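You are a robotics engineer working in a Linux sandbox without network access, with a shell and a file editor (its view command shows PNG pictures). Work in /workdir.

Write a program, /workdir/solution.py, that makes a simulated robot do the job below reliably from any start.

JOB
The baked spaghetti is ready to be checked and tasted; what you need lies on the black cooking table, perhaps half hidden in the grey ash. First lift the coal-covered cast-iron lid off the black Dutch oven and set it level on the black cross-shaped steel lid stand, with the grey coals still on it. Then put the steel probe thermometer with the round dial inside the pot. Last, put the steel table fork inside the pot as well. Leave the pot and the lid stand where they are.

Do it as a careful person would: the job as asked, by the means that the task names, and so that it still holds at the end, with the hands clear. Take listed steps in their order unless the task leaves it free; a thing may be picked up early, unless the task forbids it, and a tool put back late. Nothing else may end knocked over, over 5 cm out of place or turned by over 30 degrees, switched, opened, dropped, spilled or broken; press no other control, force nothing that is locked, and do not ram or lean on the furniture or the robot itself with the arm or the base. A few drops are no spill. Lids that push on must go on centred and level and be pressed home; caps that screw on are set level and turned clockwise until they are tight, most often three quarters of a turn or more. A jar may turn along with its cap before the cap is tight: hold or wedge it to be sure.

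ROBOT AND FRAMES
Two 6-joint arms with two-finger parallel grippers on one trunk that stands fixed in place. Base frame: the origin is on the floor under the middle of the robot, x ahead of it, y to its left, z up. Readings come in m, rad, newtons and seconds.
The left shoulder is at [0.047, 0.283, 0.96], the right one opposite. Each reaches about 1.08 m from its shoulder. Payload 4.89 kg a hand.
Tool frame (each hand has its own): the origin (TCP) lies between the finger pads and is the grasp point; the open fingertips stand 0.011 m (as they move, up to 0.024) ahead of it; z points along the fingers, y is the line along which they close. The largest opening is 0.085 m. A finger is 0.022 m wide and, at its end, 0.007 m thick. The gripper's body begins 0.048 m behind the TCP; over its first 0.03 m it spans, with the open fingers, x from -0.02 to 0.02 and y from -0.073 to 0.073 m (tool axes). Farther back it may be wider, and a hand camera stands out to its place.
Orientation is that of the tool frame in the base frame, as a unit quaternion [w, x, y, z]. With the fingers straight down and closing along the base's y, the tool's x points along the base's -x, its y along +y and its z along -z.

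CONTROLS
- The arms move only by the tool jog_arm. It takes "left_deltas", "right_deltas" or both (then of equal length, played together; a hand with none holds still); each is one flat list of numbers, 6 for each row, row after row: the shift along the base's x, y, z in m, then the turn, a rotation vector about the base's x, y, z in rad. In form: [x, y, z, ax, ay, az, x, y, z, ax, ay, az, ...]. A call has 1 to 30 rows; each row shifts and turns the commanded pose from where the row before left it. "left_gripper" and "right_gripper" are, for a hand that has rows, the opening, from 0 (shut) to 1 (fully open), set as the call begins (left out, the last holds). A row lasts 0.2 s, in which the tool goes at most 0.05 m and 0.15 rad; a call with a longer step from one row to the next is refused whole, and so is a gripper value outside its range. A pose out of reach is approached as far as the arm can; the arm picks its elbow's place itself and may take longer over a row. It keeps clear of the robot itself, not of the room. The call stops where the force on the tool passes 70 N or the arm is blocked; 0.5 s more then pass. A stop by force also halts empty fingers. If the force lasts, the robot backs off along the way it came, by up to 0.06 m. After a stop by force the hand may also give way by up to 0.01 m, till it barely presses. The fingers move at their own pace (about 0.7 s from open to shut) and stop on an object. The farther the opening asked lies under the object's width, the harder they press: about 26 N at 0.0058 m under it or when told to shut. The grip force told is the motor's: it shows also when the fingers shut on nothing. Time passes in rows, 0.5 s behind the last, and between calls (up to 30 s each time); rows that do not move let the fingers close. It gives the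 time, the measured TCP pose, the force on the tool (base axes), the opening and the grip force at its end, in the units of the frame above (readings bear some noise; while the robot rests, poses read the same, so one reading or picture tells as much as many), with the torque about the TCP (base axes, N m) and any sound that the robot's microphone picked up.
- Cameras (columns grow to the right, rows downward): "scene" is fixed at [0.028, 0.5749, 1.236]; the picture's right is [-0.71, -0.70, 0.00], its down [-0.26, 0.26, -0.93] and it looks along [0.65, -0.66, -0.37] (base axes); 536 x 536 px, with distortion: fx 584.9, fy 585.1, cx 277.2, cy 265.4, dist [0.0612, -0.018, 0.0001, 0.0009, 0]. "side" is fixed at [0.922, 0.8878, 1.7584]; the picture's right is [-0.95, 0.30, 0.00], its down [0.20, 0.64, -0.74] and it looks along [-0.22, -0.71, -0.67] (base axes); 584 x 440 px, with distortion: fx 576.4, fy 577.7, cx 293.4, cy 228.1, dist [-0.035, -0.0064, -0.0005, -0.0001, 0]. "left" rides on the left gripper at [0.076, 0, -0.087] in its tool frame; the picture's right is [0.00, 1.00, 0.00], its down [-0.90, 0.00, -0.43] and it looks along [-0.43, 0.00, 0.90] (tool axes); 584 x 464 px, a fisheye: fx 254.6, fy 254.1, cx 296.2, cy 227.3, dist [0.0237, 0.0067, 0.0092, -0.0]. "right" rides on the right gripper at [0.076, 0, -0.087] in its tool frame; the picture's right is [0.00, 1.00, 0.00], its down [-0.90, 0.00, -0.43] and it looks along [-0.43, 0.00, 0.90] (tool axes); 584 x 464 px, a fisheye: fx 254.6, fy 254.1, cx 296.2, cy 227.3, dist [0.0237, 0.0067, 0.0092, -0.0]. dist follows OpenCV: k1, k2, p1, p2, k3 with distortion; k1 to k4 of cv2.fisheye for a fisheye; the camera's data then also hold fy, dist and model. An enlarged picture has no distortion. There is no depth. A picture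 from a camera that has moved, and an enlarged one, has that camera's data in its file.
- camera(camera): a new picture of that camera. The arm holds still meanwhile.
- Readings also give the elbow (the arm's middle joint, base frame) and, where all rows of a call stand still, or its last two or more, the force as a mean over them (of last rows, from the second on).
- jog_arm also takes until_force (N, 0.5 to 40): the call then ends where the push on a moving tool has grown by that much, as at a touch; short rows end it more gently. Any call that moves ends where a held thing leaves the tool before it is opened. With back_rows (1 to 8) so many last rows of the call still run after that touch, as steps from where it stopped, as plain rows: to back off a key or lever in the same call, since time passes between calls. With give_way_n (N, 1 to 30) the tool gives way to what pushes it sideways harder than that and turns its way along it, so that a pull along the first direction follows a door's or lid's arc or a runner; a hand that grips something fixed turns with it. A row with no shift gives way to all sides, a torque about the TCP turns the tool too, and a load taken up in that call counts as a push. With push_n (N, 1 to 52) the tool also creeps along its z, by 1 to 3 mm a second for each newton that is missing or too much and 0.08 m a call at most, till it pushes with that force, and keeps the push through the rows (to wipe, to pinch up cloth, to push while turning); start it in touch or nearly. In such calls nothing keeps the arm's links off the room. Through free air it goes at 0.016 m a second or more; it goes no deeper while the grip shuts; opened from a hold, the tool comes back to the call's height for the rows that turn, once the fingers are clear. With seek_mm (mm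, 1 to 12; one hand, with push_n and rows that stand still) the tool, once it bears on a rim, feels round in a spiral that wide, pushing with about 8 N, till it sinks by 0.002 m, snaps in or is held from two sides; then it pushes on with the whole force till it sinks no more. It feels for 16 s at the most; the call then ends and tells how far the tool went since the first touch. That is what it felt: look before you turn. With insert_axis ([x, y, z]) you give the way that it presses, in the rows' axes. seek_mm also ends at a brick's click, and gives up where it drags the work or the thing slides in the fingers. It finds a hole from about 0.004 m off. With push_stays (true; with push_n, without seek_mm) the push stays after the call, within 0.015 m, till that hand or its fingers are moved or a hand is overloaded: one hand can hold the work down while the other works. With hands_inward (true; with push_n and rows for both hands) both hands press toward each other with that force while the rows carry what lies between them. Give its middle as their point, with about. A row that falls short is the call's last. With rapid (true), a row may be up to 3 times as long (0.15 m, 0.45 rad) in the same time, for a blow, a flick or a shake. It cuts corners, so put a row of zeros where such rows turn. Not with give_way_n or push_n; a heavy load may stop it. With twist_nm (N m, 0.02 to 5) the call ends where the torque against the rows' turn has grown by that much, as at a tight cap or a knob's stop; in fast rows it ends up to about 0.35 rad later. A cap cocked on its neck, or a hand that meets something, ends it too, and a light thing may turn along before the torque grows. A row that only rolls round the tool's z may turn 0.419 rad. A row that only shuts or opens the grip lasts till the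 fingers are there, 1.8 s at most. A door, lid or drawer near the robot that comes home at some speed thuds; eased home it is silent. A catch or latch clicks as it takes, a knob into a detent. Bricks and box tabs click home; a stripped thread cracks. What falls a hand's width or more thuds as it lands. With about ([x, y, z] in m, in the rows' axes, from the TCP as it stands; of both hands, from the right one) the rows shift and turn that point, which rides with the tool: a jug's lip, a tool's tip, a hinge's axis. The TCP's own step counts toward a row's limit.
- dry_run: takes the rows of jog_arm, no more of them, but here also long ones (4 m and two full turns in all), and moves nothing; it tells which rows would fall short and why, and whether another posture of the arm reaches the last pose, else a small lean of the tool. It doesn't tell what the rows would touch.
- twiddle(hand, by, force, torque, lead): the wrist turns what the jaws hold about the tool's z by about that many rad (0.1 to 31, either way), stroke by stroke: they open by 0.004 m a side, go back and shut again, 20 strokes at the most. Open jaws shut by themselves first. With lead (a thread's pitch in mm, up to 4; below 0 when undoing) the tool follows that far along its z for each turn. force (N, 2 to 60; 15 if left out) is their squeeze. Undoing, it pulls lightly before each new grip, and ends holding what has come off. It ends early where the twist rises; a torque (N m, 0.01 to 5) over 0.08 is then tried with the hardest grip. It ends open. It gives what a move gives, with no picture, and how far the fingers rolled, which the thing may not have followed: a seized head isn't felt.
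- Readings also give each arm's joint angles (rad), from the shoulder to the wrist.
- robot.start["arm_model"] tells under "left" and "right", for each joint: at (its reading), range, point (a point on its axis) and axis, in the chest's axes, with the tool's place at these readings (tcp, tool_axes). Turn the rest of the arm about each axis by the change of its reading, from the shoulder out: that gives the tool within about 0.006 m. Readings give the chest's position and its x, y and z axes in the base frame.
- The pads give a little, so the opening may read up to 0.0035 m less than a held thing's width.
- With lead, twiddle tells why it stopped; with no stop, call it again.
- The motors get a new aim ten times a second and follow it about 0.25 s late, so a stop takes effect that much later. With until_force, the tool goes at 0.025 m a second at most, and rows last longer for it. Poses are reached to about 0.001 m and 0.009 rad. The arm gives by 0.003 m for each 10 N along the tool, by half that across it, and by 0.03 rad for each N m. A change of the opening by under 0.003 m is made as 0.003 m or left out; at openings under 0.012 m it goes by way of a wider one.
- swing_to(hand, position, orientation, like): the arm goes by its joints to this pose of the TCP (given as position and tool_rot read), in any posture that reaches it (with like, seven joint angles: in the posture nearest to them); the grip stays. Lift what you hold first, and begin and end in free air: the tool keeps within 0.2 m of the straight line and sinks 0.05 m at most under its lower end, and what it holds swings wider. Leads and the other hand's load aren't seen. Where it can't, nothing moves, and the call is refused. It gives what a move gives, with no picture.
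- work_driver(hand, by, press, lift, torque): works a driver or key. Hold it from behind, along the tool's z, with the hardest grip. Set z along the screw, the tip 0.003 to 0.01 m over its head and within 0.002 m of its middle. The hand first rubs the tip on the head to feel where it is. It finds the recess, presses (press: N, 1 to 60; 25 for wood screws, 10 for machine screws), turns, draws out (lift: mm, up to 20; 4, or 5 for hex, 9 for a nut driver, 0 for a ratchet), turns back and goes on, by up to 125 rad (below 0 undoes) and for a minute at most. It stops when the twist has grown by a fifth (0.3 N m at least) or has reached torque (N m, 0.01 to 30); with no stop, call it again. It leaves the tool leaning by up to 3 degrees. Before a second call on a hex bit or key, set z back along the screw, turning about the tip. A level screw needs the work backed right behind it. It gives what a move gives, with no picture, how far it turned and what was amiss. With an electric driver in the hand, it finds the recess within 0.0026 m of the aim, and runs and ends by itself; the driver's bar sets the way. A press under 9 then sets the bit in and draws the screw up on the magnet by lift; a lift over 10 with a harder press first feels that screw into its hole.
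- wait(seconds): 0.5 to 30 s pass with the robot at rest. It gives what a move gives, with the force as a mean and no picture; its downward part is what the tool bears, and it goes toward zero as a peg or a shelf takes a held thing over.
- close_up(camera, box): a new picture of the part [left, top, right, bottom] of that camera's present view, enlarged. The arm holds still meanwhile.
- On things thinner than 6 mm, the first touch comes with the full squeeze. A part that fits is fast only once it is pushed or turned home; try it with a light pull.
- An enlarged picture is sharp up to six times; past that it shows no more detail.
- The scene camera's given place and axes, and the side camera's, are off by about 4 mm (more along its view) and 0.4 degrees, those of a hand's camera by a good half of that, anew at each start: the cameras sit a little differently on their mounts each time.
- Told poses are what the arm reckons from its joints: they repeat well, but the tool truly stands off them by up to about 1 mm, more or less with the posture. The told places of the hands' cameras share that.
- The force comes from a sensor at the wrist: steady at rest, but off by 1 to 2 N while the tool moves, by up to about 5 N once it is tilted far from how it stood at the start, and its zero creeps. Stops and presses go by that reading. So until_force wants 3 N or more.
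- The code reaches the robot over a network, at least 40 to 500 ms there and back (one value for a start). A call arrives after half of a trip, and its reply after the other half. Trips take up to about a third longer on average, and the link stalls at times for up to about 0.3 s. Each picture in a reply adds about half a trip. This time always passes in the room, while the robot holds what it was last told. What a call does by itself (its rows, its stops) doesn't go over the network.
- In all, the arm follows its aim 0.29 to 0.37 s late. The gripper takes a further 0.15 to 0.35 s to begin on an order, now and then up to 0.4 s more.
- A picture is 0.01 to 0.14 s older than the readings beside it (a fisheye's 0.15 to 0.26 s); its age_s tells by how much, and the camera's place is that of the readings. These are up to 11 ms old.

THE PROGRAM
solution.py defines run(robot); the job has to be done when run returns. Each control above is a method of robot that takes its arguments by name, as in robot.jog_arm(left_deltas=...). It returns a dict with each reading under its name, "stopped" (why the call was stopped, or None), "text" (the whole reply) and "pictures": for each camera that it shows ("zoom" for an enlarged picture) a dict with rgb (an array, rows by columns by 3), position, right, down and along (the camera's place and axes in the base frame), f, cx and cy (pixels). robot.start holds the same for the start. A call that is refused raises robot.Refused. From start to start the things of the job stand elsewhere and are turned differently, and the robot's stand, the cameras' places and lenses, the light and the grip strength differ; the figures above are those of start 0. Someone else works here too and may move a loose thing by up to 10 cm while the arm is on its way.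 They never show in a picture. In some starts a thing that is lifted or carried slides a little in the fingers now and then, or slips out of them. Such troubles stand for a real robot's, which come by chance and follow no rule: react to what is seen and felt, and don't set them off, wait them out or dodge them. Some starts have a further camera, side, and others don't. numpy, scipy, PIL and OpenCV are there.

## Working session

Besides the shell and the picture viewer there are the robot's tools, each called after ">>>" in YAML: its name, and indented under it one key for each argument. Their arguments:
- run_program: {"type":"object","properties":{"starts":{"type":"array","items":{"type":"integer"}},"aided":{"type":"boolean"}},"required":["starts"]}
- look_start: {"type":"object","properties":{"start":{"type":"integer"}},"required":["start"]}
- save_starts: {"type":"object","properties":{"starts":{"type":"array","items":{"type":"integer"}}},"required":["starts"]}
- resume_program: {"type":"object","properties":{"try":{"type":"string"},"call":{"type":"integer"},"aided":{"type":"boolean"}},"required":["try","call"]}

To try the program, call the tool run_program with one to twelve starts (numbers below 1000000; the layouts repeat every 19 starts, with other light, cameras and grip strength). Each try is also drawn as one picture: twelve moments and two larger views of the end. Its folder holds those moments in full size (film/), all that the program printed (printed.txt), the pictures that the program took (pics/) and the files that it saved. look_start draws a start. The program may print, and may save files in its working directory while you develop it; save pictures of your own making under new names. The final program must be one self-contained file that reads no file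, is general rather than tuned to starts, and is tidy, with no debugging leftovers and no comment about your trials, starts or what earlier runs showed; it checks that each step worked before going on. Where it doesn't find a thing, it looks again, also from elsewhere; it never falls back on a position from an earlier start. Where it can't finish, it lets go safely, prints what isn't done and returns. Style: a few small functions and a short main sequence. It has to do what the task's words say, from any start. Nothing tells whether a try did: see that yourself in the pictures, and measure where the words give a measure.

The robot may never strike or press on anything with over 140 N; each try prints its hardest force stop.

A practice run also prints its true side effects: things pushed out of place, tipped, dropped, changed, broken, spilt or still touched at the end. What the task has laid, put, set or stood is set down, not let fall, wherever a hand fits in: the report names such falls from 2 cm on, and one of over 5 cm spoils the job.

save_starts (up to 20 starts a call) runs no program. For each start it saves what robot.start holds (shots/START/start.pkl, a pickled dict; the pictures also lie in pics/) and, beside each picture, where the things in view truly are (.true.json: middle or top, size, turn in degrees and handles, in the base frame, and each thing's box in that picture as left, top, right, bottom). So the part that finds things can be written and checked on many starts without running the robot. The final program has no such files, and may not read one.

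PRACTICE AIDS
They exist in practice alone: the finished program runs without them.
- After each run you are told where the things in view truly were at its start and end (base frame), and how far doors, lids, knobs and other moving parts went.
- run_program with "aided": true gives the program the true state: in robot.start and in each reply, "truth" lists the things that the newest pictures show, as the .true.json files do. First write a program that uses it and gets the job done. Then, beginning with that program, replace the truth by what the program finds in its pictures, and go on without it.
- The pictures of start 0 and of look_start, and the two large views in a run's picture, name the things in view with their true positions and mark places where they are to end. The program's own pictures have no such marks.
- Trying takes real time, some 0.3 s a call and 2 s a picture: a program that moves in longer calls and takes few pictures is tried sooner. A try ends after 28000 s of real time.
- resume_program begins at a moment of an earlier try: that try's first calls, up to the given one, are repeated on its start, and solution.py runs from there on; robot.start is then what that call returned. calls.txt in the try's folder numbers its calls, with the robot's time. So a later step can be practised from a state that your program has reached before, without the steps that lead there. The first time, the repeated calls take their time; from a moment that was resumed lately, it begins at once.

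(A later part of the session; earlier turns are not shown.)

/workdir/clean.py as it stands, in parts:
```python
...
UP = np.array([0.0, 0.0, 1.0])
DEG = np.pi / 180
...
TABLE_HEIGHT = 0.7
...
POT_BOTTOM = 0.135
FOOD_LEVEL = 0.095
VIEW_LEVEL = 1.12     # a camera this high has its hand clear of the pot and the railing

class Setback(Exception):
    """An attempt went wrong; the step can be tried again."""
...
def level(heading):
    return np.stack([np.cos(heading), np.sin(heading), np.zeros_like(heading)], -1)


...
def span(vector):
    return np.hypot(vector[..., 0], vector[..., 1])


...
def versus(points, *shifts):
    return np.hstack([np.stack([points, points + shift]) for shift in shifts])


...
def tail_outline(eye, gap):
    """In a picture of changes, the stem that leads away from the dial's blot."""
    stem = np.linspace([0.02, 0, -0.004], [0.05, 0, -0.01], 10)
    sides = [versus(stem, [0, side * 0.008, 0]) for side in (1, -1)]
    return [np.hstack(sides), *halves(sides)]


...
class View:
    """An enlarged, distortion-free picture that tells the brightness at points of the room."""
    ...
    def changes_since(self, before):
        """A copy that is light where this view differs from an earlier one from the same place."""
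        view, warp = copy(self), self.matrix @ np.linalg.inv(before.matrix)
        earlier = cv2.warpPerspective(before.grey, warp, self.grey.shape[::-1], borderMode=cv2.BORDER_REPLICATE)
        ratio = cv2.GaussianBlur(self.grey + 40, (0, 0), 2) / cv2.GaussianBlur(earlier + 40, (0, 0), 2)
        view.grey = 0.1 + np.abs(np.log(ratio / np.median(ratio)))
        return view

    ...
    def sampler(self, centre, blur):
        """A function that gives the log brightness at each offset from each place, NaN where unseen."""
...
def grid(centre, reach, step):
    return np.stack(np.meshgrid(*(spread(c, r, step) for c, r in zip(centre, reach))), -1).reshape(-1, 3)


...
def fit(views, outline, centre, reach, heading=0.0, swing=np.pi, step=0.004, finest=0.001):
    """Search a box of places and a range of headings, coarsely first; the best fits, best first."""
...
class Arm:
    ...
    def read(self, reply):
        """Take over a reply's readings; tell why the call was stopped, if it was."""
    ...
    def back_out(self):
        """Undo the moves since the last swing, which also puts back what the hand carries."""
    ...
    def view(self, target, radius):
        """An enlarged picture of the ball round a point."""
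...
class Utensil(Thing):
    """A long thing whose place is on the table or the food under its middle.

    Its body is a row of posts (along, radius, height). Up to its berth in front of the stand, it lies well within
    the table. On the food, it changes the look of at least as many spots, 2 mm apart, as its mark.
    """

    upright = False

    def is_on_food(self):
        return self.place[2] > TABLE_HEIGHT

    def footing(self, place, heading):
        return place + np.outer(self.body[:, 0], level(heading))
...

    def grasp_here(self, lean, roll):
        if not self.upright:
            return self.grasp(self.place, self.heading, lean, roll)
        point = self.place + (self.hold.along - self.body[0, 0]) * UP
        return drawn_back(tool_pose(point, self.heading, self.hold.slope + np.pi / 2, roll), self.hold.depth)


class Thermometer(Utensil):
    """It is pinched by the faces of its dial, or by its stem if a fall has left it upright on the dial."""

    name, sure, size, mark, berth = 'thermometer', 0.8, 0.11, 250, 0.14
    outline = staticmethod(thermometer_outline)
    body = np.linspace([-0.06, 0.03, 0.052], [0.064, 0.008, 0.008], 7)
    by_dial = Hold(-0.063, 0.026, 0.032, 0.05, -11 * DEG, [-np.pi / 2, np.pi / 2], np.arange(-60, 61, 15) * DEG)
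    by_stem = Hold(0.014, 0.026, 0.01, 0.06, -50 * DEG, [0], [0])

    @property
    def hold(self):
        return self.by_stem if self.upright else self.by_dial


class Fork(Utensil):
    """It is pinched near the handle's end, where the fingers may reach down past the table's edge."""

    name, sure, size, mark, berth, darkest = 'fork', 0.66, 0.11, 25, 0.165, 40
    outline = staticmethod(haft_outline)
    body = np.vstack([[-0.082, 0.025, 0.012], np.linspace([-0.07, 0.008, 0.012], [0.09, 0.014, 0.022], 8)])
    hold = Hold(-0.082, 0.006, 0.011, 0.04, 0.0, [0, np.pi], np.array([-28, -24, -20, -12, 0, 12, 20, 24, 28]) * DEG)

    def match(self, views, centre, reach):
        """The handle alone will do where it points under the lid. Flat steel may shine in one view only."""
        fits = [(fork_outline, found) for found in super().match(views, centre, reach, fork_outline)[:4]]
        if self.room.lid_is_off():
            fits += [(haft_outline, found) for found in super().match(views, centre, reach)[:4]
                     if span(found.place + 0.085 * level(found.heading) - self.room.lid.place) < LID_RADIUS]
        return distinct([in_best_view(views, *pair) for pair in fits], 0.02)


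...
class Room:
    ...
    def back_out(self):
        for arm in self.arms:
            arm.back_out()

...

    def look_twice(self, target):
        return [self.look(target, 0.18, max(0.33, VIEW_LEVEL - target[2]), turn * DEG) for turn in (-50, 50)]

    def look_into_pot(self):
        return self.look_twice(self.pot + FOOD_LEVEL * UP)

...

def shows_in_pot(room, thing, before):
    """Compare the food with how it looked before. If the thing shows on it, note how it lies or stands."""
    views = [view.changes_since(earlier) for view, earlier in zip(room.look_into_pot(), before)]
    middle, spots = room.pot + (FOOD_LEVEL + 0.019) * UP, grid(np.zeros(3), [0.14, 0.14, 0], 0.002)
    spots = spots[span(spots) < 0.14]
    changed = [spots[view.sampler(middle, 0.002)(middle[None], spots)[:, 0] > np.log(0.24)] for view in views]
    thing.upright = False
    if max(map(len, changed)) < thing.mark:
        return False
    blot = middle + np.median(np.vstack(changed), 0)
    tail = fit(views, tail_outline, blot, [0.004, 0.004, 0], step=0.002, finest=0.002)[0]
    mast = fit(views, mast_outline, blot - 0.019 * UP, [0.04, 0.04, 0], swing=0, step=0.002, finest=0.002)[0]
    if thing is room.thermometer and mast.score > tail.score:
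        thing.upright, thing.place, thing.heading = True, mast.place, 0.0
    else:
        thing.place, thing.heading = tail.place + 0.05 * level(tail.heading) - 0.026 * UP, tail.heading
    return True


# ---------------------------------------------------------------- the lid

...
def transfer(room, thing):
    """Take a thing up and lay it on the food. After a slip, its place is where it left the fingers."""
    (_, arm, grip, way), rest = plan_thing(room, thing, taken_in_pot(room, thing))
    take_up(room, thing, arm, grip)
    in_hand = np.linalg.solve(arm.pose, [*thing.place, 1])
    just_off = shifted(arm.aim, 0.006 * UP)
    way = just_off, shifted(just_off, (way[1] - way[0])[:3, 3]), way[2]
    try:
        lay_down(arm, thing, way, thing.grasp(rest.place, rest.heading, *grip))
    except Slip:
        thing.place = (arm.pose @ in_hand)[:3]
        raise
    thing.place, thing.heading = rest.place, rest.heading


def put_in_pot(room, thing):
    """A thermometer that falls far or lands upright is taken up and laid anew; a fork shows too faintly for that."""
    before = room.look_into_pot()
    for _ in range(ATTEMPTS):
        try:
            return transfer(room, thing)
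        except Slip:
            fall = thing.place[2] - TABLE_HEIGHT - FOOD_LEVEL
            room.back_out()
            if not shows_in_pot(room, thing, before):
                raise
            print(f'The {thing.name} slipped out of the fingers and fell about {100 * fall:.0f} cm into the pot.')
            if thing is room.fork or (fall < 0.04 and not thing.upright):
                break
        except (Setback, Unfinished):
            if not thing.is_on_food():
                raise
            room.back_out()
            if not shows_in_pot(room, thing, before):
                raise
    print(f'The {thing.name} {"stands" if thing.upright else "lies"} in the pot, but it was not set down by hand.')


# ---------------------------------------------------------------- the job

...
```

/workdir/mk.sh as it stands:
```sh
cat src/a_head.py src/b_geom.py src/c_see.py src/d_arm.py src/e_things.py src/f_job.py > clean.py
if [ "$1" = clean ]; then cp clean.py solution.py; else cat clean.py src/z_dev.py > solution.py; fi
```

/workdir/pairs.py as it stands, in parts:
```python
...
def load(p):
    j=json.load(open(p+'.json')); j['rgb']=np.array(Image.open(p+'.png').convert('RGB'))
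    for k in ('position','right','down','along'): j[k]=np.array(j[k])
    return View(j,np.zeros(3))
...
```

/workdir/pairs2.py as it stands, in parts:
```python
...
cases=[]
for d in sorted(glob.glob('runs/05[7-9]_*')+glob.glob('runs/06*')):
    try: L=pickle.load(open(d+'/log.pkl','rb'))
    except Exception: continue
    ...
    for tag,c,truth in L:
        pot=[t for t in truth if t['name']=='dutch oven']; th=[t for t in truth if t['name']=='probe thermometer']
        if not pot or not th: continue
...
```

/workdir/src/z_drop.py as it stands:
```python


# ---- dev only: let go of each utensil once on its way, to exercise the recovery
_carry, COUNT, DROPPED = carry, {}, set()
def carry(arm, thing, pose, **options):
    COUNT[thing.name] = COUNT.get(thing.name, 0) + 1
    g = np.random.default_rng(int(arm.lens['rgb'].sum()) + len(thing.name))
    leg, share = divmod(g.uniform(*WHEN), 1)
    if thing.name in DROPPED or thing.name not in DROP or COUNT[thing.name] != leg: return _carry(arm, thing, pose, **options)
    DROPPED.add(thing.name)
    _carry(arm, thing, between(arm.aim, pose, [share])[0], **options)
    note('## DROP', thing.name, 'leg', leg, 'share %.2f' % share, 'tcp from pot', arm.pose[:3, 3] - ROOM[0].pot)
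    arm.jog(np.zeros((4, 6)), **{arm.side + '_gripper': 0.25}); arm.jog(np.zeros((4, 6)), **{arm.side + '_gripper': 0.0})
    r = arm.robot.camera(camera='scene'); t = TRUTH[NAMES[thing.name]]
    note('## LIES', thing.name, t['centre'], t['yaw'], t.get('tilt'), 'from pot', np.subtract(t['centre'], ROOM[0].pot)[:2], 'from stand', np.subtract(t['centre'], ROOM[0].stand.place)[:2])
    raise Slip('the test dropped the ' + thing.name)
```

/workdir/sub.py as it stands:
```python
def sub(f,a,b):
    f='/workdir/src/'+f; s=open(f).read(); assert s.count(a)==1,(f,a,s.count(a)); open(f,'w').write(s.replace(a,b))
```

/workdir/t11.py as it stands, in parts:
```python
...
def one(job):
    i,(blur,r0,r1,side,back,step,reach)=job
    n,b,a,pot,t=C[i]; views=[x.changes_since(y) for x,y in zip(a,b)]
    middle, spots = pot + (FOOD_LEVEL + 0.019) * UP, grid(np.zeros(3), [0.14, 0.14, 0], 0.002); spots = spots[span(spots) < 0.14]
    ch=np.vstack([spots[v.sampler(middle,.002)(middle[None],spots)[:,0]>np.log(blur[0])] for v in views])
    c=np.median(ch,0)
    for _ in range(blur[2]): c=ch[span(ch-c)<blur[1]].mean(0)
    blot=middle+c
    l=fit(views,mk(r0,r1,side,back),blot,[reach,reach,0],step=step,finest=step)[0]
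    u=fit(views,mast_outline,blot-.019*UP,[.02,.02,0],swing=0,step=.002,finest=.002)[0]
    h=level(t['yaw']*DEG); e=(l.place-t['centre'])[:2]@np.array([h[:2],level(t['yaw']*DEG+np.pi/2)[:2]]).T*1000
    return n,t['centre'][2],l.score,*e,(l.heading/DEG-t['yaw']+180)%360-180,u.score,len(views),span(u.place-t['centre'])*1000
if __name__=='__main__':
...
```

```bash
cd /workdir && python3 - <<'E'
s=open('t11.py').read()
s=s.replace("[reach,reach,0],step=step","[reach,reach,0],(t['yaw']+(i*37%61-30))*DEG,50*DEG,step=step")
s=s.replace("len(views),span(u.place-t['centre'])*1000","len(views),len(ch)")
open('t11.py','w').write(s)
E
python3 t11.py "[(b,*p) for b in ((.24,.03,0),) for p in ((.02,.05,.008,0,.002,.004),(.025,.055,.012,0,.003,.003),(.025,.055,.012,1,.003,.003))]" v | cut -c1-250
cat > t12.py <<'E'
import pickle,glob
from clean import *
for d in sorted(glob.glob('runs/05[7-9]_*')+glob.glob('runs/06*')):
    L=pickle.load(open(d+'/log.pkl','rb')); vs=[]
    for tag,c,truth in L:
        pot=[t for t in truth if t['name']=='dutch oven']; th=[t['centre'] for t in truth if t['name'] in('probe thermometer','fork')]
        if not pot or not th: continue
        pot=np.array([*pot[0]['centre'][:2],.7]); c=dict(c); c['rgb']=cv2.imdecode(c['rgb'],1); v=View(c,c['shift'])
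        s=v.matrix@(pot+.095*UP-v.eye); s=s[:2]/s[2]
        if abs(v.eye[2]-1.125)<.01 and np.abs(s/np.array(v.grey.shape[::-1])-.5).max()<.15: vs.append((v,np.array([t for t in sorted(th) if t[2]>.78]).ravel()))
    middle, spots = pot + (FOOD_LEVEL + 0.019) * UP, grid(np.zeros(3), [0.14, 0.14, 0], 0.002); spots = spots[span(spots) < 0.14]; o=d[5:]
    for i in range(2,len(vs)-1,2):
        m=np.array([vs[i+k][0].changes_since(vs[i-2+k][0]).sampler(middle,.002)(middle[None],spots)[:,0]>np.log(.24) for k in (0,1)])
        a,b=vs[i+1][1],vs[i-1][1]; same=a.shape==b.shape and (a.size==0 or np.abs(a-b).max()<.003)
        o+=' | %s %d %d both %d'%('same' if same else 'CHG',*m.sum(1),m.all(0).sum())
    print(o)
E
python3 t12.py
```

```text
((0.24, 0.03, 0), 0.02, 0.05, 0.008, 0, 0.002, 0.004) bad 0 [] good mean [  0.74 -47.73  -1.25  -0.85] sd [0.15 9.7  5.59 5.27]
  057_260.1 z0.81 tail 0.41 err -52 2 -2 mast 0.31 n2 d1904
  057_260.2 z0.80 tail 0.65 err -58 -2 2 mast 0.37 n2 d1282
  057_261.1 z0.80 tail 0.84 err -46 1 -2 mast 0.29 n2 d1363
  057_261.2 z0.80 tail 0.54 err -47 4 -13 mast 0.38 n2 d1471
  057_262.1 z0.86 tail 0.35 err -19 -15 61 mast 0.68 n2 d606
  057_262.2 z0.82 tail 0.31 err -42 -2 3 mast 0.55 n2 d2023
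  057_263.1 z0.80 tail 0.45 err -54 0 -3 mast 0.43 n2 d1317
  057_263.2 z0.80 tail 0.48 err -49 -5 2 mast 0.39 n2 d1745
  057_264.1 z0.81 tail 0.41 err -41 3 -13 mast 0.52 n2 d1593
  057_265.1 z0.87 tail 0.30 err -9 15 -19 mast 0.57 n2 d741
  057_265.2 z0.81 tail 0.78 err -36 5 -7 mast 0.48 n2 d2130
((0.24, 0.03, 0), 0.025, 0.055, 0.012, 0, 0.003, 0.003) bad 2 [('048_121', 0.26), ('049_213', 0.9)] good mean [  0.82 -50.48  -0.29  -1.05] sd [0.15 5.92 4.3  4.79]
  057_260.1 z0.81 tail 0.79 err -45 1 -0 mast 0.31 n2 d1904
  057_260.2 z0.80 tail 0.81 err -60 -1 -0 mast 0.37 n2 d1282
  057_261.1 z0.80 tail 0.96 err -47 -0 -1 mast 0.29 n2 d1363
  057_261.2 z0.80 tail 0.73 err -53 -3 -5 mast 0.38 n2 d1471
  057_262.1 z0.86 tail 0.59 err -23 -10 43 mast 0.68 n2 d606
  057_262.2 z0.82 tail 0.40 err -46 -1 -2 mast 0.55 n2 d2023
  057_263.1 z0.80 tail 0.49 err -55 -1 2 mast 0.43 n2 d1317
  057_263.2 z0.80 tail 0.48 err -50 -4 1 mast 0.39 n2 d1745
  057_264.1 z0.81 tail 0.73 err -42 5 -3 mast 0.52 n2 d1593
  057_265.1 z0.87 tail 0.24 err -6 12 -82 mast 0.57 n2 d741
  057_265.2 z0.81 tail 0.95 err -42 3 -3 mast 0.48 n2 d2130
((0.24, 0.03, 0), 0.025, 0.055, 0.012, 1, 0.003, 0.003) bad 3 [('048_121', 0.23), ('049_213', 0.87), ('057_263.2', 0.42)] good mean [  0.79 -52.03  -0.11  -1.15] sd [0.16 5.05 4.51 4.95]
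  057_260.1 z0.81 tail 0.71 err -48 2 -0 mast 0.31 n2 d1904
  057_260.2 z0.80 tail 0.70 err -60 -1 -0 mast 0.37 n2 d1282
  057_261.1 z0.80 tail 0.94 err -53 1 -1 mast 0.29 n2 d1363
  057_261.2 z0.80 tail 0.66 err -53 -3 -5 mast 0.38 n2 d1471
  057_262.1 z0.86 tail 0.61 err -23 -10 43 mast 0.68 n2 d606
  057_262.2 z0.82 tail 0.38 err -49 1 -2 mast 0.55 n2 d2023
  057_263.1 z0.80 tail 0.40 err -55 -1 2 mast 0.43 n2 d1317
  057_263.2 z0.80 tail 0.42 err -53 -4 39 mast 0.39 n2 d1745
  057_264.1 z0.81 tail 0.66 err -48 7 -6 mast 0.52 n2 d1593
  057_265.1 z0.87 tail 0.25 err -10 11 -61 mast 0.57 n2 d741
  057_265.2 z0.81 tail 0.85 err -46 2 0 mast 0.48 n2 d2130
057_start260 | CHG 966 938 both 667 | CHG 1331 1483 both 987 | CHG 597 678 both 390
057_start261 | CHG 732 631 both 412 | CHG 1522 1341 both 952
057_start262 | CHG 342 264 both 106 | CHG 1098 873 both 610
057_start263 | CHG 721 596 both 455 | CHG 761 1056 both 409 | same 19 0 both 0 | same 127 78 both 0 | same 0 0 both 0 | same 0 0 both 0 | same 10 0 both 0
057_start264 | CHG 805 788 both 458 | same 121 0 both 0 | same 0 0 both 0 | same 142 0 both 0 | same 31 0 both 0 | same 0 0 both 0 | same 0 28 both 0
057_start265 | CHG 508 233 both 77 | CHG 1249 987 both 680
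```

```bash
cd /workdir && cat > e2.py <<'E'
from sub import sub
sub('a_head.py', "FOOD_LEVEL = 0.095\n", "FOOD_LEVEL = 0.095\n")
sub('c_see.py', '''    stem = np.linspace([0.02, 0, -0.004], [0.05, 0, -0.01], 10)
    sides = [versus(stem, [0, side * 0.008, 0]) for side in (1, -1)]''', '''    stem = np.linspace([-0.025, 0, 0.015], [0.005, 0, 0.009], 10)
    sides = [versus(stem, [0, side * 0.012, 0]) for side in (1, -1)]''')
sub('c_see.py', '''    stem = np.linspace([-0.025, 0, 0.015], [0.005, 0, 0.009], 10)
''', '''    stem = np.linspace([0.025, 0, 0.015], [0.055, 0, 0.009], 10)
''')
sub('e_things.py', '''    Its body is a row of posts (along, radius, height). Up to its berth in front of the stand, it lies well within
    the table. On the food, it changes the look of at least as many spots, 2 mm apart, as its mark.
''', '''    Its body is a row of posts (along, radius, height).
    Up to its berth in front of the stand, it lies well within the table.
''')
sub('e_things.py', "name, sure, size, mark, berth = 'thermometer', 0.8, 0.11, 250, 0.14", "name, sure, size, berth = 'thermometer', 0.8, 0.11, 0.14")
sub('e_things.py', "name, sure, size, mark, berth, darkest = 'fork', 0.66, 0.11, 25, 0.165, 40", "name, sure, size, berth, darkest = 'fork', 0.66, 0.11, 0.165, 40")
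s=open('src/e_things.py').read()
i=s.index('def shows_in_pot')
s=s[:i]+'''def shows_in_pot(room, thing, before):
    """Compare the food with how it looked before. If the thing shows on it, note how it lies or stands."""
    views = [view.changes_since(earlier) for view, earlier in zip(room.look_into_pot(), before)]
    food, spots = room.pot + FOOD_LEVEL * UP, grid(np.zeros(3), [0.14, 0.14, 0], 0.002)
    change = np.min([view.sampler(food, 0.002)(food[None], spots + 0.019 * UP)[:, 0] for view in views], 0)
    changed = spots[(change > np.log(0.24)) & (span(spots) < 0.14)]
    thing.upright = False
    if len(changed) < 10:
        return False
    blot = food + np.median(changed, 0)
    tail = fit(views, tail_outline, blot, [0.003, 0.003, 0], thing.heading, 50 * DEG, 0.003, 0.003)[0]
    mast = fit(views, mast_outline, blot, [0.02, 0.02, 0], swing=0, step=0.002, finest=0.002)[0]
    if thing is room.thermometer and mast.score > max(tail.score, 0.5):
        thing.upright, thing.place, thing.heading = True, mast.place, 0.0
    else:
        thing.place, thing.heading = tail.place + 0.052 * level(tail.heading) - 0.007 * UP, tail.heading
    return True


'''
open('src/e_things.py','w').write(s)
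sub('f_job.py', '''        thing.place = (arm.pose @ in_hand)[:3]
''', '''        thing.place, thing.heading = (arm.pose @ in_hand)[:3], rest.heading
''')
s=open('src/f_job.py').read()
i=s.index('def put_in_pot'); j=s.index('# ---------------------------------------------------------------- the job')
s=s[:i]+'''def lay_anew(room, thing, before):
    """Take a fallen thing up from the food and set it down properly; few tries, to spare the food."""
    for _ in range(2):
        try:
            return transfer(room, thing)
        except (Setback, Unfinished):
            room.back_out()
            if not shows_in_pot(room, thing, before):
                raise Setback(f'the {thing.name} is no longer in the pot')
    print(f'Not done: the {thing.name} could not be laid anew and is left as it fell.')


def put_in_pot(room, thing):
    """A thermometer that falls far or lands upright is laid anew; a fork shows too faintly on the food for that."""
    before = room.look_into_pot()
    try:
        transfer(room, thing)
    except Slip:
        fall = thing.place[2] - TABLE_HEIGHT - FOOD_LEVEL
        room.back_out()
        if not shows_in_pot(room, thing, before):
            raise
        print(f'The {thing.name} slipped out of the fingers and fell up to {100 * fall:.0f} cm into the pot.')
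        if thing is room.thermometer and (thing.upright or fall > 0.04):
            lay_anew(room, thing, before)


'''+s[j:]
open('src/f_job.py','w').write(s)
E
python3 e2.py && sh mk.sh && awk 'length>120' clean.py
cat > t13.py <<'E'
from pairs2 import *
import clean
class R: pass
for n,b,a,pot,t in cases:
    room=R(); room.pot=pot; room.look_into_pot=lambda: a; th=room.thermometer=Thermometer(room); th.heading=(t['yaw']+20)*DEG
    log=[]; f0=clean.fit
    def spy(*x,**k): r=f0(*x,**k); log.append('%.2f'%r[0].score); return r
    clean.fit=spy; ok=shows_in_pot(room,th,b); clean.fit=f0
    h=t['yaw']*DEG
    print(n,ok,th.upright,'z%.2f'%t['centre'][2],log,ok and (((th.place-t['centre'])[:2]@np.array([level(h)[:2],level(h+np.pi/2)[:2]]).T*1000).round(),round((th.heading/DEG-t['yaw']+180)%360-180)))
E
python3 t13.py
sed -i "s/    arm.trail = \[\]\n    raise Slip/XX/" src/z_stand.py
cat >> src/z_stand.py <<'E'
_put = put_in_pot
def put_in_pot(room, thing):
    _put(room, thing)
    if thing is room.fork: room.look_into_pot()
E
(echo "RAISE = 75"; cat src/z_stand.py) >> solution.py
```

```text
057_260.1 True False z0.81 ['0.78', '0.30'] (array([ 3., -1.]), -4)
057_260.2 True False z0.80 ['0.85', '0.37'] (array([-10.,  -1.]), -1)
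057_261.1 True False z0.80 ['0.96', '0.28'] (array([ 4., -2.]), -4)
057_261.2 True False z0.80 ['0.65', '0.38'] (array([ 1., -6.]), -4)
057_262.1 True True z0.86 ['0.66', '0.69'] (array([2., 1.]), 136)
057_262.2 True True z0.82 ['0.41', '0.55'] (array([-49.,   2.]), -32)
057_263.1 True False z0.80 ['0.49', '0.43'] (array([-3.,  2.]), 3)
057_263.2 True False z0.80 ['0.48', '0.36'] (array([ 2., -1.]), 6)
057_264.1 True False z0.81 ['0.77', '0.51'] (array([0., 3.]), -1)
057_265.1 True True z0.87 ['0.21', '0.57'] (array([2., 2.]), 153)
057_265.2 True False z0.81 ['0.94', '0.42'] (array([7., 0.]), -4)
```

```bash
cd /workdir && python3 - <<'E'
from sub import sub
sub('f_job.py', "print(f'Not done: the {thing.name} could not be laid anew and is left as it fell.')", "print(f'The {thing.name} was not set down by hand; it is left in the pot as it fell.')")
E
sh mk.sh && (echo "RAISE = 75"; cat src/z_stand.py) >> solution.py
```

```text
(no output)
```

>>> run_program:
  starts: [266,267,268,269,270,271,272,274]
  aided: true

```text
start 266: the program ran to its end; ended at 415 s after 166 calls; force stops 0; side effects: none; picture: runs/058_start266/film.png
truly, at the start (base frame, m): dutch oven lid middle [0.78, -0.179, 0.863], turned 91.0 degrees; lid stand top top [0.77, 0.16, 0.737], turned -135.0 degrees; probe thermometer middle [0.57, -0.071, 0.714], turned -90.0 degrees; dutch oven middle [0.782, -0.18, 0.777], turned 91.0 degrees; fork middle [0.61, 0.205, 0.71], turned 0.0 degrees; ashed coal middle [0.65, -0.204, 0.857], turned -106.0 degrees; ashed coal middle [0.657, -0.152, 0.857], turned 153.0 degrees; ashed coal middle [0.696, -0.214, 0.861], turned -76.0 degrees; ashed coal middle [0.689, -0.27, 0.857], turned 163.0 degrees; ashed coal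 middle [0.688, -0.094, 0.86], turned -92.0 degrees; wire bail middle [0.687, -0.18, 0.835], turned to -0.0 degrees (shut 0.0, open 90.0); ashed coal middle [0.726, -0.136, 0.861], turned -54.0 degrees; ashed coal middle [0.746, -0.225, 0.858], turned 38.0 degrees; ashed coal middle [0.738, -0.301, 0.86], turned -164.0 degrees; ashed coal middle [0.739, -0.058, 0.862], turned -12.0 degrees; ashed coal middle [0.782, -0.108, 0.861], turned -165.0 degrees
truly, at the end (base frame, m): dutch oven lid middle [0.758, 0.163, 0.761], turned -153.0 degrees; lid stand top top [0.77, 0.16, 0.737], turned -135.0 degrees; probe thermometer middle [0.778, -0.226, 0.81], turned 69.0 degrees; dutch oven middle [0.782, -0.18, 0.777], turned 91.0 degrees; fork middle [0.784, -0.142, 0.804], turned 15.0 degrees
truly, parts that move: wire bail turns from 0 (shut) to 90 (open) degrees: -0 at the start, -0 to -0 on the way, -0 at the end; thermometer needle turns from -83 (shut) to 186 (open) degrees: -0.6 at the start, -0.6 to 26.7 on the way, 26.7 at the end
Done: lid on its stand
The thermometer slipped out of the fingers and fell up to 12 cm into the pot.
Done: thermometer in the pot
Done: fork in the pot

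start 267: the program ran to its end; ended at 380 s after 154 calls; force stops 0; side effects: none; picture: runs/058_start267/film.png
truly, at the start (base frame, m): dutch oven lid middle [0.649, -0.236, 0.863], turned -177.0 degrees; lid stand top top [0.72, 0.26, 0.737], turned -135.0 degrees; probe thermometer middle [0.52, 0.029, 0.714], turned -90.0 degrees; dutch oven middle [0.65, -0.234, 0.777], turned -177.0 degrees; fork middle [0.56, 0.305, 0.71], turned 0.0 degrees; ashed coal middle [0.534, -0.172, 0.858], turned 158.0 degrees; ashed coal middle [0.575, -0.135, 0.86], turned -102.0 degrees; ashed coal middle [0.522, -0.226, 0.856], turned -58.0 degrees; ashed coal middle [0.578, -0.236, 0.861], turned -74.0 degrees; ashed coal middle [0.629, -0.144, 0.859], turned -136.0 degrees; ashed coal middle [0.61, -0.195, 0.858], turned -90.0 degrees; ashed coal middle [0.529, -0.28, 0.862], turned 79.0 degrees; ashed coal middle [0.669, -0.109, 0.858], turned -28.0 degrees; ashed coal middle [0.676, -0.175, 0.86], turned 68.0 degrees; ashed coal middle [0.607, -0.291, 0.861], turned 37.0 degrees; ashed coal middle [0.566, -0.33, 0.86], turned 0.0 degrees
truly, at the end (base frame, m): dutch oven lid middle [0.708, 0.257, 0.761], turned -177.0 degrees; lid stand top top [0.72, 0.26, 0.737], turned -135.0 degrees; probe thermometer middle [0.65, -0.289, 0.823], turned 30.0 degrees; dutch oven middle [0.65, -0.234, 0.777], turned -177.0 degrees; fork middle [0.667, -0.204, 0.806], turned 1.0 degrees
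truly, parts that move: thermometer needle turns from -83 (shut) to 186 (open) degrees: -0.6 at the start, -0.6 to -0.6 on the way, -0.6 at the end; wire bail turns from 0 (shut) to 90 (open) degrees: -0 at the start, -0 to -0 on the way, -0 at the end
Done: lid on its stand
The thermometer slipped out of the fingers and fell up to 16 cm into the pot.
Done: thermometer in the pot
Done: fork in the pot

start 268: the program ran to its end; ended at 460 s after 183 calls; force stops 0; side effects: thermometer was dropped, not set down; probe thermometer was let fall 12 cm into its place; picture: runs/058_start268/film.png
truly, at the start (base frame, m): dutch oven lid middle [0.831, -0.273, 0.863], turned 180.0 degrees; lid stand top top [0.87, 0.21, 0.737], turned -135.0 degrees; probe thermometer middle [0.67, -0.021, 0.714], turned -90.0 degrees; dutch oven middle [0.832, -0.271, 0.777], turned 180.0 degrees; fork middle [0.71, 0.255, 0.71], turned 0.0 degrees; ashed coal middle [0.704, -0.256, 0.856], turned -61.0 degrees; ashed coal middle [0.719, -0.203, 0.858], turned 155.0 degrees; ashed coal middle [0.709, -0.311, 0.862], turned 76.0 degrees; ashed coal middle [0.76, -0.269, 0.861], turned -77.0 degrees; ashed coal middle [0.762, -0.169, 0.86], turned -105.0 degrees; ashed coal middle [0.743, -0.363, 0.86], turned -3.0 degrees; ashed coal middle [0.794, -0.23, 0.858], turned -93.0 degrees; ashed coal middle [0.786, -0.326, 0.861], turned 34.0 degrees; ashed coal middle [0.816, -0.181, 0.859], turned -139.0 degrees
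truly, at the end (base frame, m): dutch oven lid middle [0.86, 0.212, 0.761], turned 120.0 degrees; lid stand top top [0.87, 0.21, 0.737], turned -135.0 degrees; probe thermometer middle [0.911, -0.297, 0.782], turned -20.0 degrees; dutch oven middle [0.832, -0.271, 0.777], turned 180.0 degrees; fork middle [0.801, -0.296, 0.803], turned -62.0 degrees
truly, parts that move: thermometer needle turns from -83 (shut) to 186 (open) degrees: -0.6 at the start, -0.6 to 115.1 on the way, 106.6 at the end; wire bail turns from 0 (shut) to 90 (open) degrees: -0 at the start, -0 to -0 on the way, -0 at the end
Done: lid on its stand
The thermometer slipped out of the fingers and fell up to 17 cm into the pot.
The thermometer was not set down by hand; it is left in the pot as it fell.
Done: thermometer in the pot
Done: fork in the pot

start 269: the program ran to its end; ended at 388 s after 158 calls; force stops 0; side effects: none; picture: runs/058_start269/film.png
truly, at the start (base frame, m): dutch oven lid middle [0.736, -0.304, 0.865], turned 94.0 degrees; lid stand top top [0.72, 0.11, 0.737], turned -135.0 degrees; probe thermometer middle [0.52, -0.121, 0.714], turned -90.0 degrees; dutch oven middle [0.737, -0.305, 0.777], turned 94.0 degrees; fork middle [0.56, 0.155, 0.71], turned 0.0 degrees; ashed coal middle [0.612, -0.283, 0.858], turned 155.0 degrees; ashed coal middle [0.606, -0.336, 0.858], turned -103.0 degrees; ashed coal middle [0.64, -0.224, 0.861], turned -89.0 degrees; ashed coal middle [0.654, -0.343, 0.862], turned -73.0 degrees; wire bail middle [0.641, -0.31, 0.835], turned to -0.0 degrees (shut 0.0, open 90.0); ashed coal middle [0.68, -0.264, 0.863], turned -51.0 degrees; ashed coal middle [0.651, -0.399, 0.858], turned 166.0 degrees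; ashed coal middle [0.689, -0.185, 0.863], turned -9.0 degrees; ashed coal middle [0.704, -0.352, 0.86], turned 41.0 degrees; ashed coal middle [0.735, -0.233, 0.863], turned -162.0 degrees; ashed coal middle [0.701, -0.428, 0.861], turned -161.0 degrees
truly, at the end (base frame, m): dutch oven lid middle [0.707, 0.114, 0.761], turned -155.0 degrees; lid stand top top [0.72, 0.11, 0.737], turned -135.0 degrees; probe thermometer middle [0.745, -0.351, 0.809], turned 49.0 degrees; dutch oven middle [0.737, -0.305, 0.777], turned 94.0 degrees; fork middle [0.756, -0.273, 0.804], turned 0.0 degrees
truly, parts that move: wire bail turns from 0 (shut) to 90 (open) degrees: -0 at the start, -0 to -0 on the way, -0 at the end; thermometer needle turns from -83 (shut) to 186 (open) degrees: -0.6 at the start, -0.6 to 26.3 on the way, 26.3 at the end
Done: lid on its stand
The thermometer slipped out of the fingers and fell up to 15 cm into the pot.
Done: thermometer in the pot
Done: fork in the pot

start 270: the program ran to its end; ended at 455 s after 163 calls; force stops 0; side effects: none; picture: runs/058_start270/film.png
truly, at the start (base frame, m): dutch oven lid middle [0.886, -0.323, 0.865], turned 93.0 degrees; lid stand top top [0.87, 0.16, 0.737], turned -135.0 degrees; probe thermometer middle [0.67, -0.071, 0.714], turned -90.0 degrees; dutch oven middle [0.887, -0.324, 0.777], turned 93.0 degrees; fork middle [0.71, 0.205, 0.71], turned 0.0 degrees; ashed coal middle [0.762, -0.301, 0.858], turned 157.0 degrees; ashed coal middle [0.755, -0.353, 0.858], turned -104.0 degrees; ashed coal middle [0.792, -0.241, 0.861], turned -90.0 degrees; ashed coal middle [0.804, -0.361, 0.862], turned -72.0 degrees; ashed coal middle [0.831, -0.282, 0.863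], turned -53.0 degrees; wire bail middle [0.792, -0.327, 0.835], turned to -0.0 degrees (shut 0.0, open 90.0); ashed coal middle [0.841, -0.204, 0.863], turned -10.0 degrees; ashed coal middle [0.799, -0.416, 0.857], turned 164.0 degrees; ashed coal middle [0.854, -0.371, 0.86], turned 40.0 degrees; ashed coal middle [0.886, -0.252, 0.863], turned -163.0 degrees; ashed coal middle [0.895, -0.196, 0.858], turned -148.0 degrees
truly, at the end (base frame, m): dutch oven lid middle [0.858, 0.162, 0.761], turned 118.0 degrees; lid stand top top [0.87, 0.16, 0.737], turned -135.0 degrees; probe thermometer middle [0.904, -0.269, 0.806], turned 155.0 degrees; dutch oven middle [0.887, -0.324, 0.777], turned 93.0 degrees; fork middle [0.901, -0.356, 0.806], turned -16.0 degrees
truly, parts that move: wire bail turns from 0 (shut) to 90 (open) degrees: -0 at the start, -0 to -0 on the way, -0 at the end; thermometer needle turns from -83 (shut) to 186 (open) degrees: -0.6 at the start, -0.6 to -0.6 on the way, -0.6 at the end
Done: lid on its stand
The thermometer slipped out of the fingers and fell up to 17 cm into the pot.
Done: thermometer in the pot
Done: fork in the pot

start 271: the program ran to its end; ended at 484 s after 177 calls; force stops 0; side effects: thermometer was dropped, not set down; probe thermometer was let fall 14 cm into its place; picture: runs/058_start271/film.png
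truly, at the start (base frame, m): dutch oven lid middle [0.748, -0.274, 0.863], turned 2.0 degrees; lid stand top top [0.82, 0.21, 0.737], turned -135.0 degrees; probe thermometer middle [0.62, -0.021, 0.714], turned -90.0 degrees; dutch oven middle [0.747, -0.275, 0.777], turned 2.0 degrees; fork middle [0.66, 0.255, 0.71], turned 0.0 degrees; ashed coal middle [0.626, -0.233, 0.86], turned 107.0 degrees; ashed coal middle [0.656, -0.183, 0.857], turned 73.0 degrees; ashed coal middle [0.62, -0.292, 0.857], turned 30.0 degrees; ashed coal middle [0.671, -0.283, 0.86], turned -163.0 degrees; ashed coal middle [0.712, -0.19, 0.861], turned -165.0 degrees; ashed coal middle [0.632, -0.342, 0.862], turned 93.0 degrees; ashed coal middle [0.701, -0.24, 0.858], turned -52.0 degrees; ashed coal middle [0.721, -0.144, 0.857], turned 165.0 degrees; ashed coal middle [0.72, -0.333, 0.86], turned -112.0 degrees; ashed coal middle [0.673, -0.375, 0.856], turned -18.0 degrees; ashed coal middle [0.774, -0.15, 0.857], turned 64.0 degrees
truly, at the end (base frame, m): dutch oven lid middle [0.806, 0.206, 0.761], turned 2.0 degrees; lid stand top top [0.82, 0.21, 0.737], turned -135.0 degrees; probe thermometer middle [0.74, -0.318, 0.801], turned 165.0 degrees; dutch oven middle [0.747, -0.275, 0.777], turned 2.0 degrees; fork middle [0.768, -0.244, 0.805], turned -15.0 degrees
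truly, parts that move: wire bail turns from 0 (shut) to 90 (open) degrees: -0 at the start, -0 to -0 on the way, -0 at the end; thermometer needle turns from -83 (shut) to 186 (open) degrees: -0.6 at the start, -0.6 to -0.6 on the way, -0.6 at the end
Done: lid on its stand
The thermometer slipped out of the fingers and fell up to 13 cm into the pot.
Done: thermometer in the pot
Done: fork in the pot

start 272: the program ran to its end; ended at 403 s after 159 calls; force stops 0; side effects: none; picture: runs/058_start272/film.png
truly, at the start (base frame, m): dutch oven lid middle [0.82, -0.371, 0.863], turned -180.0 degrees; lid stand top top [0.87, 0.16, 0.737], turned -135.0 degrees; probe thermometer middle [0.67, -0.071, 0.714], turned -90.0 degrees; dutch oven middle [0.821, -0.369, 0.777], turned -180.0 degrees; fork middle [0.71, 0.205, 0.71], turned 0.0 degrees; ashed coal middle [0.698, -0.41, 0.862], turned 77.0 degrees; ashed coal middle [0.693, -0.355, 0.856], turned -61.0 degrees; ashed coal middle [0.749, -0.367, 0.861], turned -76.0 degrees; ashed coal middle [0.708, -0.301, 0.858], turned 155.0 degrees; ashed coal middle [0.733, -0.461, 0.86], turned -3.0 degrees; ashed coal middle [0.776, -0.424, 0.861], turned 35.0 degrees; ashed coal middle [0.783, -0.329, 0.858], turned -92.0 degrees; ashed coal middle [0.751, -0.267, 0.86], turned -105.0 degrees; ashed coal middle [0.79, -0.493, 0.857], turned -118.0 degrees; ashed coal middle [0.805, -0.279, 0.859], turned -139.0 degrees; ashed coal middle [0.85, -0.312, 0.86], turned 66.0 degrees
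truly, at the end (base frame, m): dutch oven lid middle [0.857, 0.161, 0.761], turned 119.0 degrees; lid stand top top [0.87, 0.16, 0.737], turned -135.0 degrees; probe thermometer middle [0.85, -0.32, 0.805], turned -50.0 degrees; dutch oven middle [0.821, -0.369, 0.777], turned -180.0 degrees; fork middle [0.833, -0.404, 0.805], turned -16.0 degrees
truly, parts that move: thermometer needle turns from -83 (shut) to 186 (open) degrees: -0.6 at the start, -0.6 to 27 on the way, 26.3 at the end; wire bail turns from 0 (shut) to 90 (open) degrees: -0 at the start, -0 to -0 on the way, -0 at the end
Done: lid on its stand
The thermometer slipped out of the fingers and fell up to 17 cm into the pot.
Done: thermometer in the pot
Done: fork in the pot

start 274: the program ran to its end; ended at 441 s after 161 calls; force stops 0; side effects: none; picture: runs/058_start274/film.png
truly, at the start (base frame, m): dutch oven lid middle [0.888, -0.44, 0.863], turned -10.0 degrees; lid stand top top [0.93, -0.059, 0.737], turned -38.0 degrees; probe thermometer middle [0.72, -0.171, 0.714], turned -90.0 degrees; dutch oven middle [0.887, -0.441, 0.777], turned -10.0 degrees; fork middle [0.76, 0.105, 0.71], turned 0.0 degrees; ashed coal middle [0.777, -0.375, 0.86], turned 95.0 degrees; ashed coal middle [0.76, -0.432, 0.857], turned 18.0 degrees; ashed coal middle [0.761, -0.483, 0.862], turned 82.0 degrees; ashed coal middle [0.817, -0.332, 0.857], turned 61.0 degrees; ashed coal middle [0.811, -0.433, 0.86], turned -175.0 degrees; ashed coal middle [0.795, -0.524, 0.856], turned -30.0 degrees; ashed coal middle [0.85, -0.397, 0.858], turned -63.0 degrees
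truly, at the end (base frame, m): dutch oven lid middle [0.919, -0.054, 0.761], turned 5.0 degrees; lid stand top top [0.93, -0.059, 0.737], turned -37.0 degrees; probe thermometer middle [0.893, -0.485, 0.807], turned 77.0 degrees; dutch oven middle [0.887, -0.441, 0.777], turned -10.0 degrees; fork middle [0.887, -0.407, 0.804], turned 17.0 degrees
truly, parts that move: wire bail turns from 0 (shut) to 90 (open) degrees: -0 at the start, -0 to -0 on the way, -0 at the end; thermometer needle turns from -83 (shut) to 186 (open) degrees: -0.6 at the start, -0.6 to 26 on the way, 26 at the end
Done: lid on its stand
The thermometer slipped out of the fingers and fell up to 9 cm into the pot.
Done: thermometer in the pot
Done: fork in the pot
```

```bash
cd /workdir && for s in 266 267 268 269 270 271 272 274; do echo == $s; awk '/LIES/{p=1} /near fork|again fork/{p=0} p' runs/058_start$s/trace.txt | grep -E "^##|fit 2 (tail|mast)|MOVED" | grep -v "plan \|fell in" | cut -c1-100 | head -8; done; python3 t12.py | tail -8
```

```text
== 266
## LIES thermometer [0.767, -0.244, 0.867] -108.0 92 from pot [-0.014 -0.065]
   fit 2 tail 0.44 [ 0.782 -0.232  0.795] -152
   fit 2 mast 0.76 [ 0.771 -0.249  0.795] 0
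## fell thermometer [ 0.771 -0.249  0.795] 0 ERR [ 4.4 -5.3 95. ] 108.0
== 267
== 268
## LIES thermometer [0.911, -0.296, 0.782] -20.0 42 from pot [ 0.08  -0.022]
   fit 2 tail 0.37 [ 0.866 -0.273  0.795] -9
   fit 2 mast 0.27 [ 0.867 -0.296  0.795] 0
## fell thermometer [ 0.917 -0.28   0.788] -9 ERR [ 6.4 15.6 88. ] 11.3
   fit 2 tail 0.45 [ 0.861 -0.277  0.795] -9
   fit 2 mast 0.39 [ 0.851 -0.256  0.795] 0
## fell thermometer [ 0.912 -0.284  0.788] -9 ERR [ 1.4 11.6 88. ] 11.3
   fit 2 tail 0.44 [ 0.86  -0.271  0.795] -60
== 269
== 270
## LIES thermometer [0.951, -0.291, 0.864] 38.0 96 from pot [0.065 0.033]
   fit 2 tail 0.55 [ 0.951 -0.297  0.795] -15
   fit 2 mast 0.76 [ 0.95  -0.29   0.795] 0
## fell thermometer [ 0.95  -0.29   0.795] 0 ERR [ 0.5  0.6 95. ] -39.0
== 271
## LIES thermometer [0.793, -0.306, 0.865] 29.0 109 from pot [ 0.046 -0.033]
   fit 2 tail 0.30 [ 0.71  -0.296  0.795] -207
   fit 2 mast 0.31 [ 0.707 -0.291  0.795] 0
## fell thermometer [ 0.663 -0.273  0.788] -207 ERR [-64.5  35.2  88. ] -88.8
   fit 2 tail 0.42 [ 0.718 -0.301  0.795] -224
   fit 2 mast 0.66 [ 0.733 -0.303  0.795] 0
## fell thermometer [ 0.733 -0.303  0.795] 0 ERR [ 2.9 -1.3 95. ] 33.0
== 272
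## LIES thermometer [0.799, -0.423, 0.802] -37.0 45 from pot [-0.02  -0.051]
   fit 2 tail 0.96 [ 0.755 -0.391  0.795] -35
   fit 2 mast 0.39 [ 0.765 -0.374  0.795] 0
## fell thermometer [ 0.798 -0.421  0.788] -35 ERR [-1.1  1.9 88. ] 1.8
== 274
## LIES thermometer [0.907, -0.515, 0.864] -65.0 97 from pot [ 0.019 -0.074]
   fit 2 tail 0.25 [ 0.909 -0.506  0.795] -117
   fit 2 mast 0.61 [ 0.912 -0.519  0.795] 0
## fell thermometer [ 0.912 -0.519  0.795] 0 ERR [ 5.1 -3.6 95. ] 65.0
058_start266 | CHG 304 388 both 104 | CHG 1097 911 both 640 | CHG 268 269 both 112
058_start267 | CHG 289 237 both 67 | CHG 893 1078 both 614 | CHG 304 349 both 118
058_start268 | CHG 402 592 both 259 | same 526 31 both 0 | same 0 0 both 0 | same 137 14 both 0 | CHG 184 184 both 52
058_start269 | CHG 274 454 both 76 | CHG 1123 1303 both 723 | CHG 166 211 both 62
058_start270 | CHG 653 680 both 425 | CHG 618 788 both 247 | CHG 259 257 both 142
058_start271 | CHG 1479 892 both 37 | CHG 1962 832 both 156 | CHG 938 920 both 403 | CHG 289 220 both 98
058_start272 | CHG 820 708 both 619 | CHG 1624 1615 both 1227 | CHG 201 121 both 56
058_start274 | CHG 899 1191 both 409 | CHG 1202 1198 both 650 | CHG 587 537 both 183
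```

```bash
cd /workdir && cat > e3.py <<'E'
from sub import sub
s=open('src/e_things.py').read()
i=s.index('def shows_in_pot')
s=s[:i]+'''def changed_spots(room, views):
    """The spots of the food, 2 mm apart, just over which all pictures of changes show something."""
    food, spots = room.pot + FOOD_LEVEL * UP, grid(np.zeros(3), [0.14, 0.14, 0], 0.002)
    change = np.min([view.sampler(food, 0.002)(food[None], spots + 0.019 * UP)[:, 0] for view in views], 0)
    return food + spots[(change > np.log(0.24)) & (span(spots) < 0.14)]


def shows_in_pot(room, thing, before):
    """Compare the food with how it looked before. If the thing shows on it, note how it stands or lies."""
    views = [view.changes_since(earlier) for view, earlier in zip(room.look_into_pot(), before)]
    spots, thing.upright = changed_spots(room, views), False
    if len(spots) < 10:
        return False
    blot = np.median(spots, 0)
    tail = fit(views, tail_outline, blot, [0.003, 0.003, 0], thing.heading, 50 * DEG, 0.003, 0.003)[0]
    mast = fit(views, mast_outline, blot, [0.02, 0.02, 0], swing=0, step=0.002, finest=0.002)[0]
    if thing is room.thermometer and mast.score > max(tail.score, 0.5):
        thing.upright, thing.place, thing.heading = True, mast.place, 0.0
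    else:  # the blot marks the dial, and the food gives a little under it
        thing.place, thing.heading = tail.place + 0.052 * level(tail.heading) - 0.007 * UP, tail.heading
    return True


'''
open('src/e_things.py','w').write(s)
sub('e_things.py', '''    def grasp_here(self, lean, roll):
''', '''    def grasp_here(self, lean, roll):
        """The pose that takes the thing as it is. From upright, a quarter turn of the hand will lay it down."""
''')
sub('e_things.py', '''    def look_twice(self, target):
''', '''    def look_twice(self, target):
        """Pictures from two sides, which together tell heights."""
''')
E
python3 e3.py && sh mk.sh && awk 'length>120' clean.py; python3 t13.py | cut -c1-60 | head -5; (echo "DROP, WHEN = ('thermometer', 'fork'), (3.1, 3.9)"; cat src/z_drop.py) >> solution.py
```

```text
057_260.1 True False z0.81 ['0.78', '0.30'] (array([ 3., -1.
057_260.2 True False z0.80 ['0.85', '0.37'] (array([-10.,  -
057_261.1 True False z0.80 ['0.96', '0.28'] (array([ 4., -2.
057_261.2 True False z0.80 ['0.65', '0.38'] (array([ 1., -6.
057_262.1 True True z0.86 ['0.66', '0.69'] (array([2., 1.]),
```

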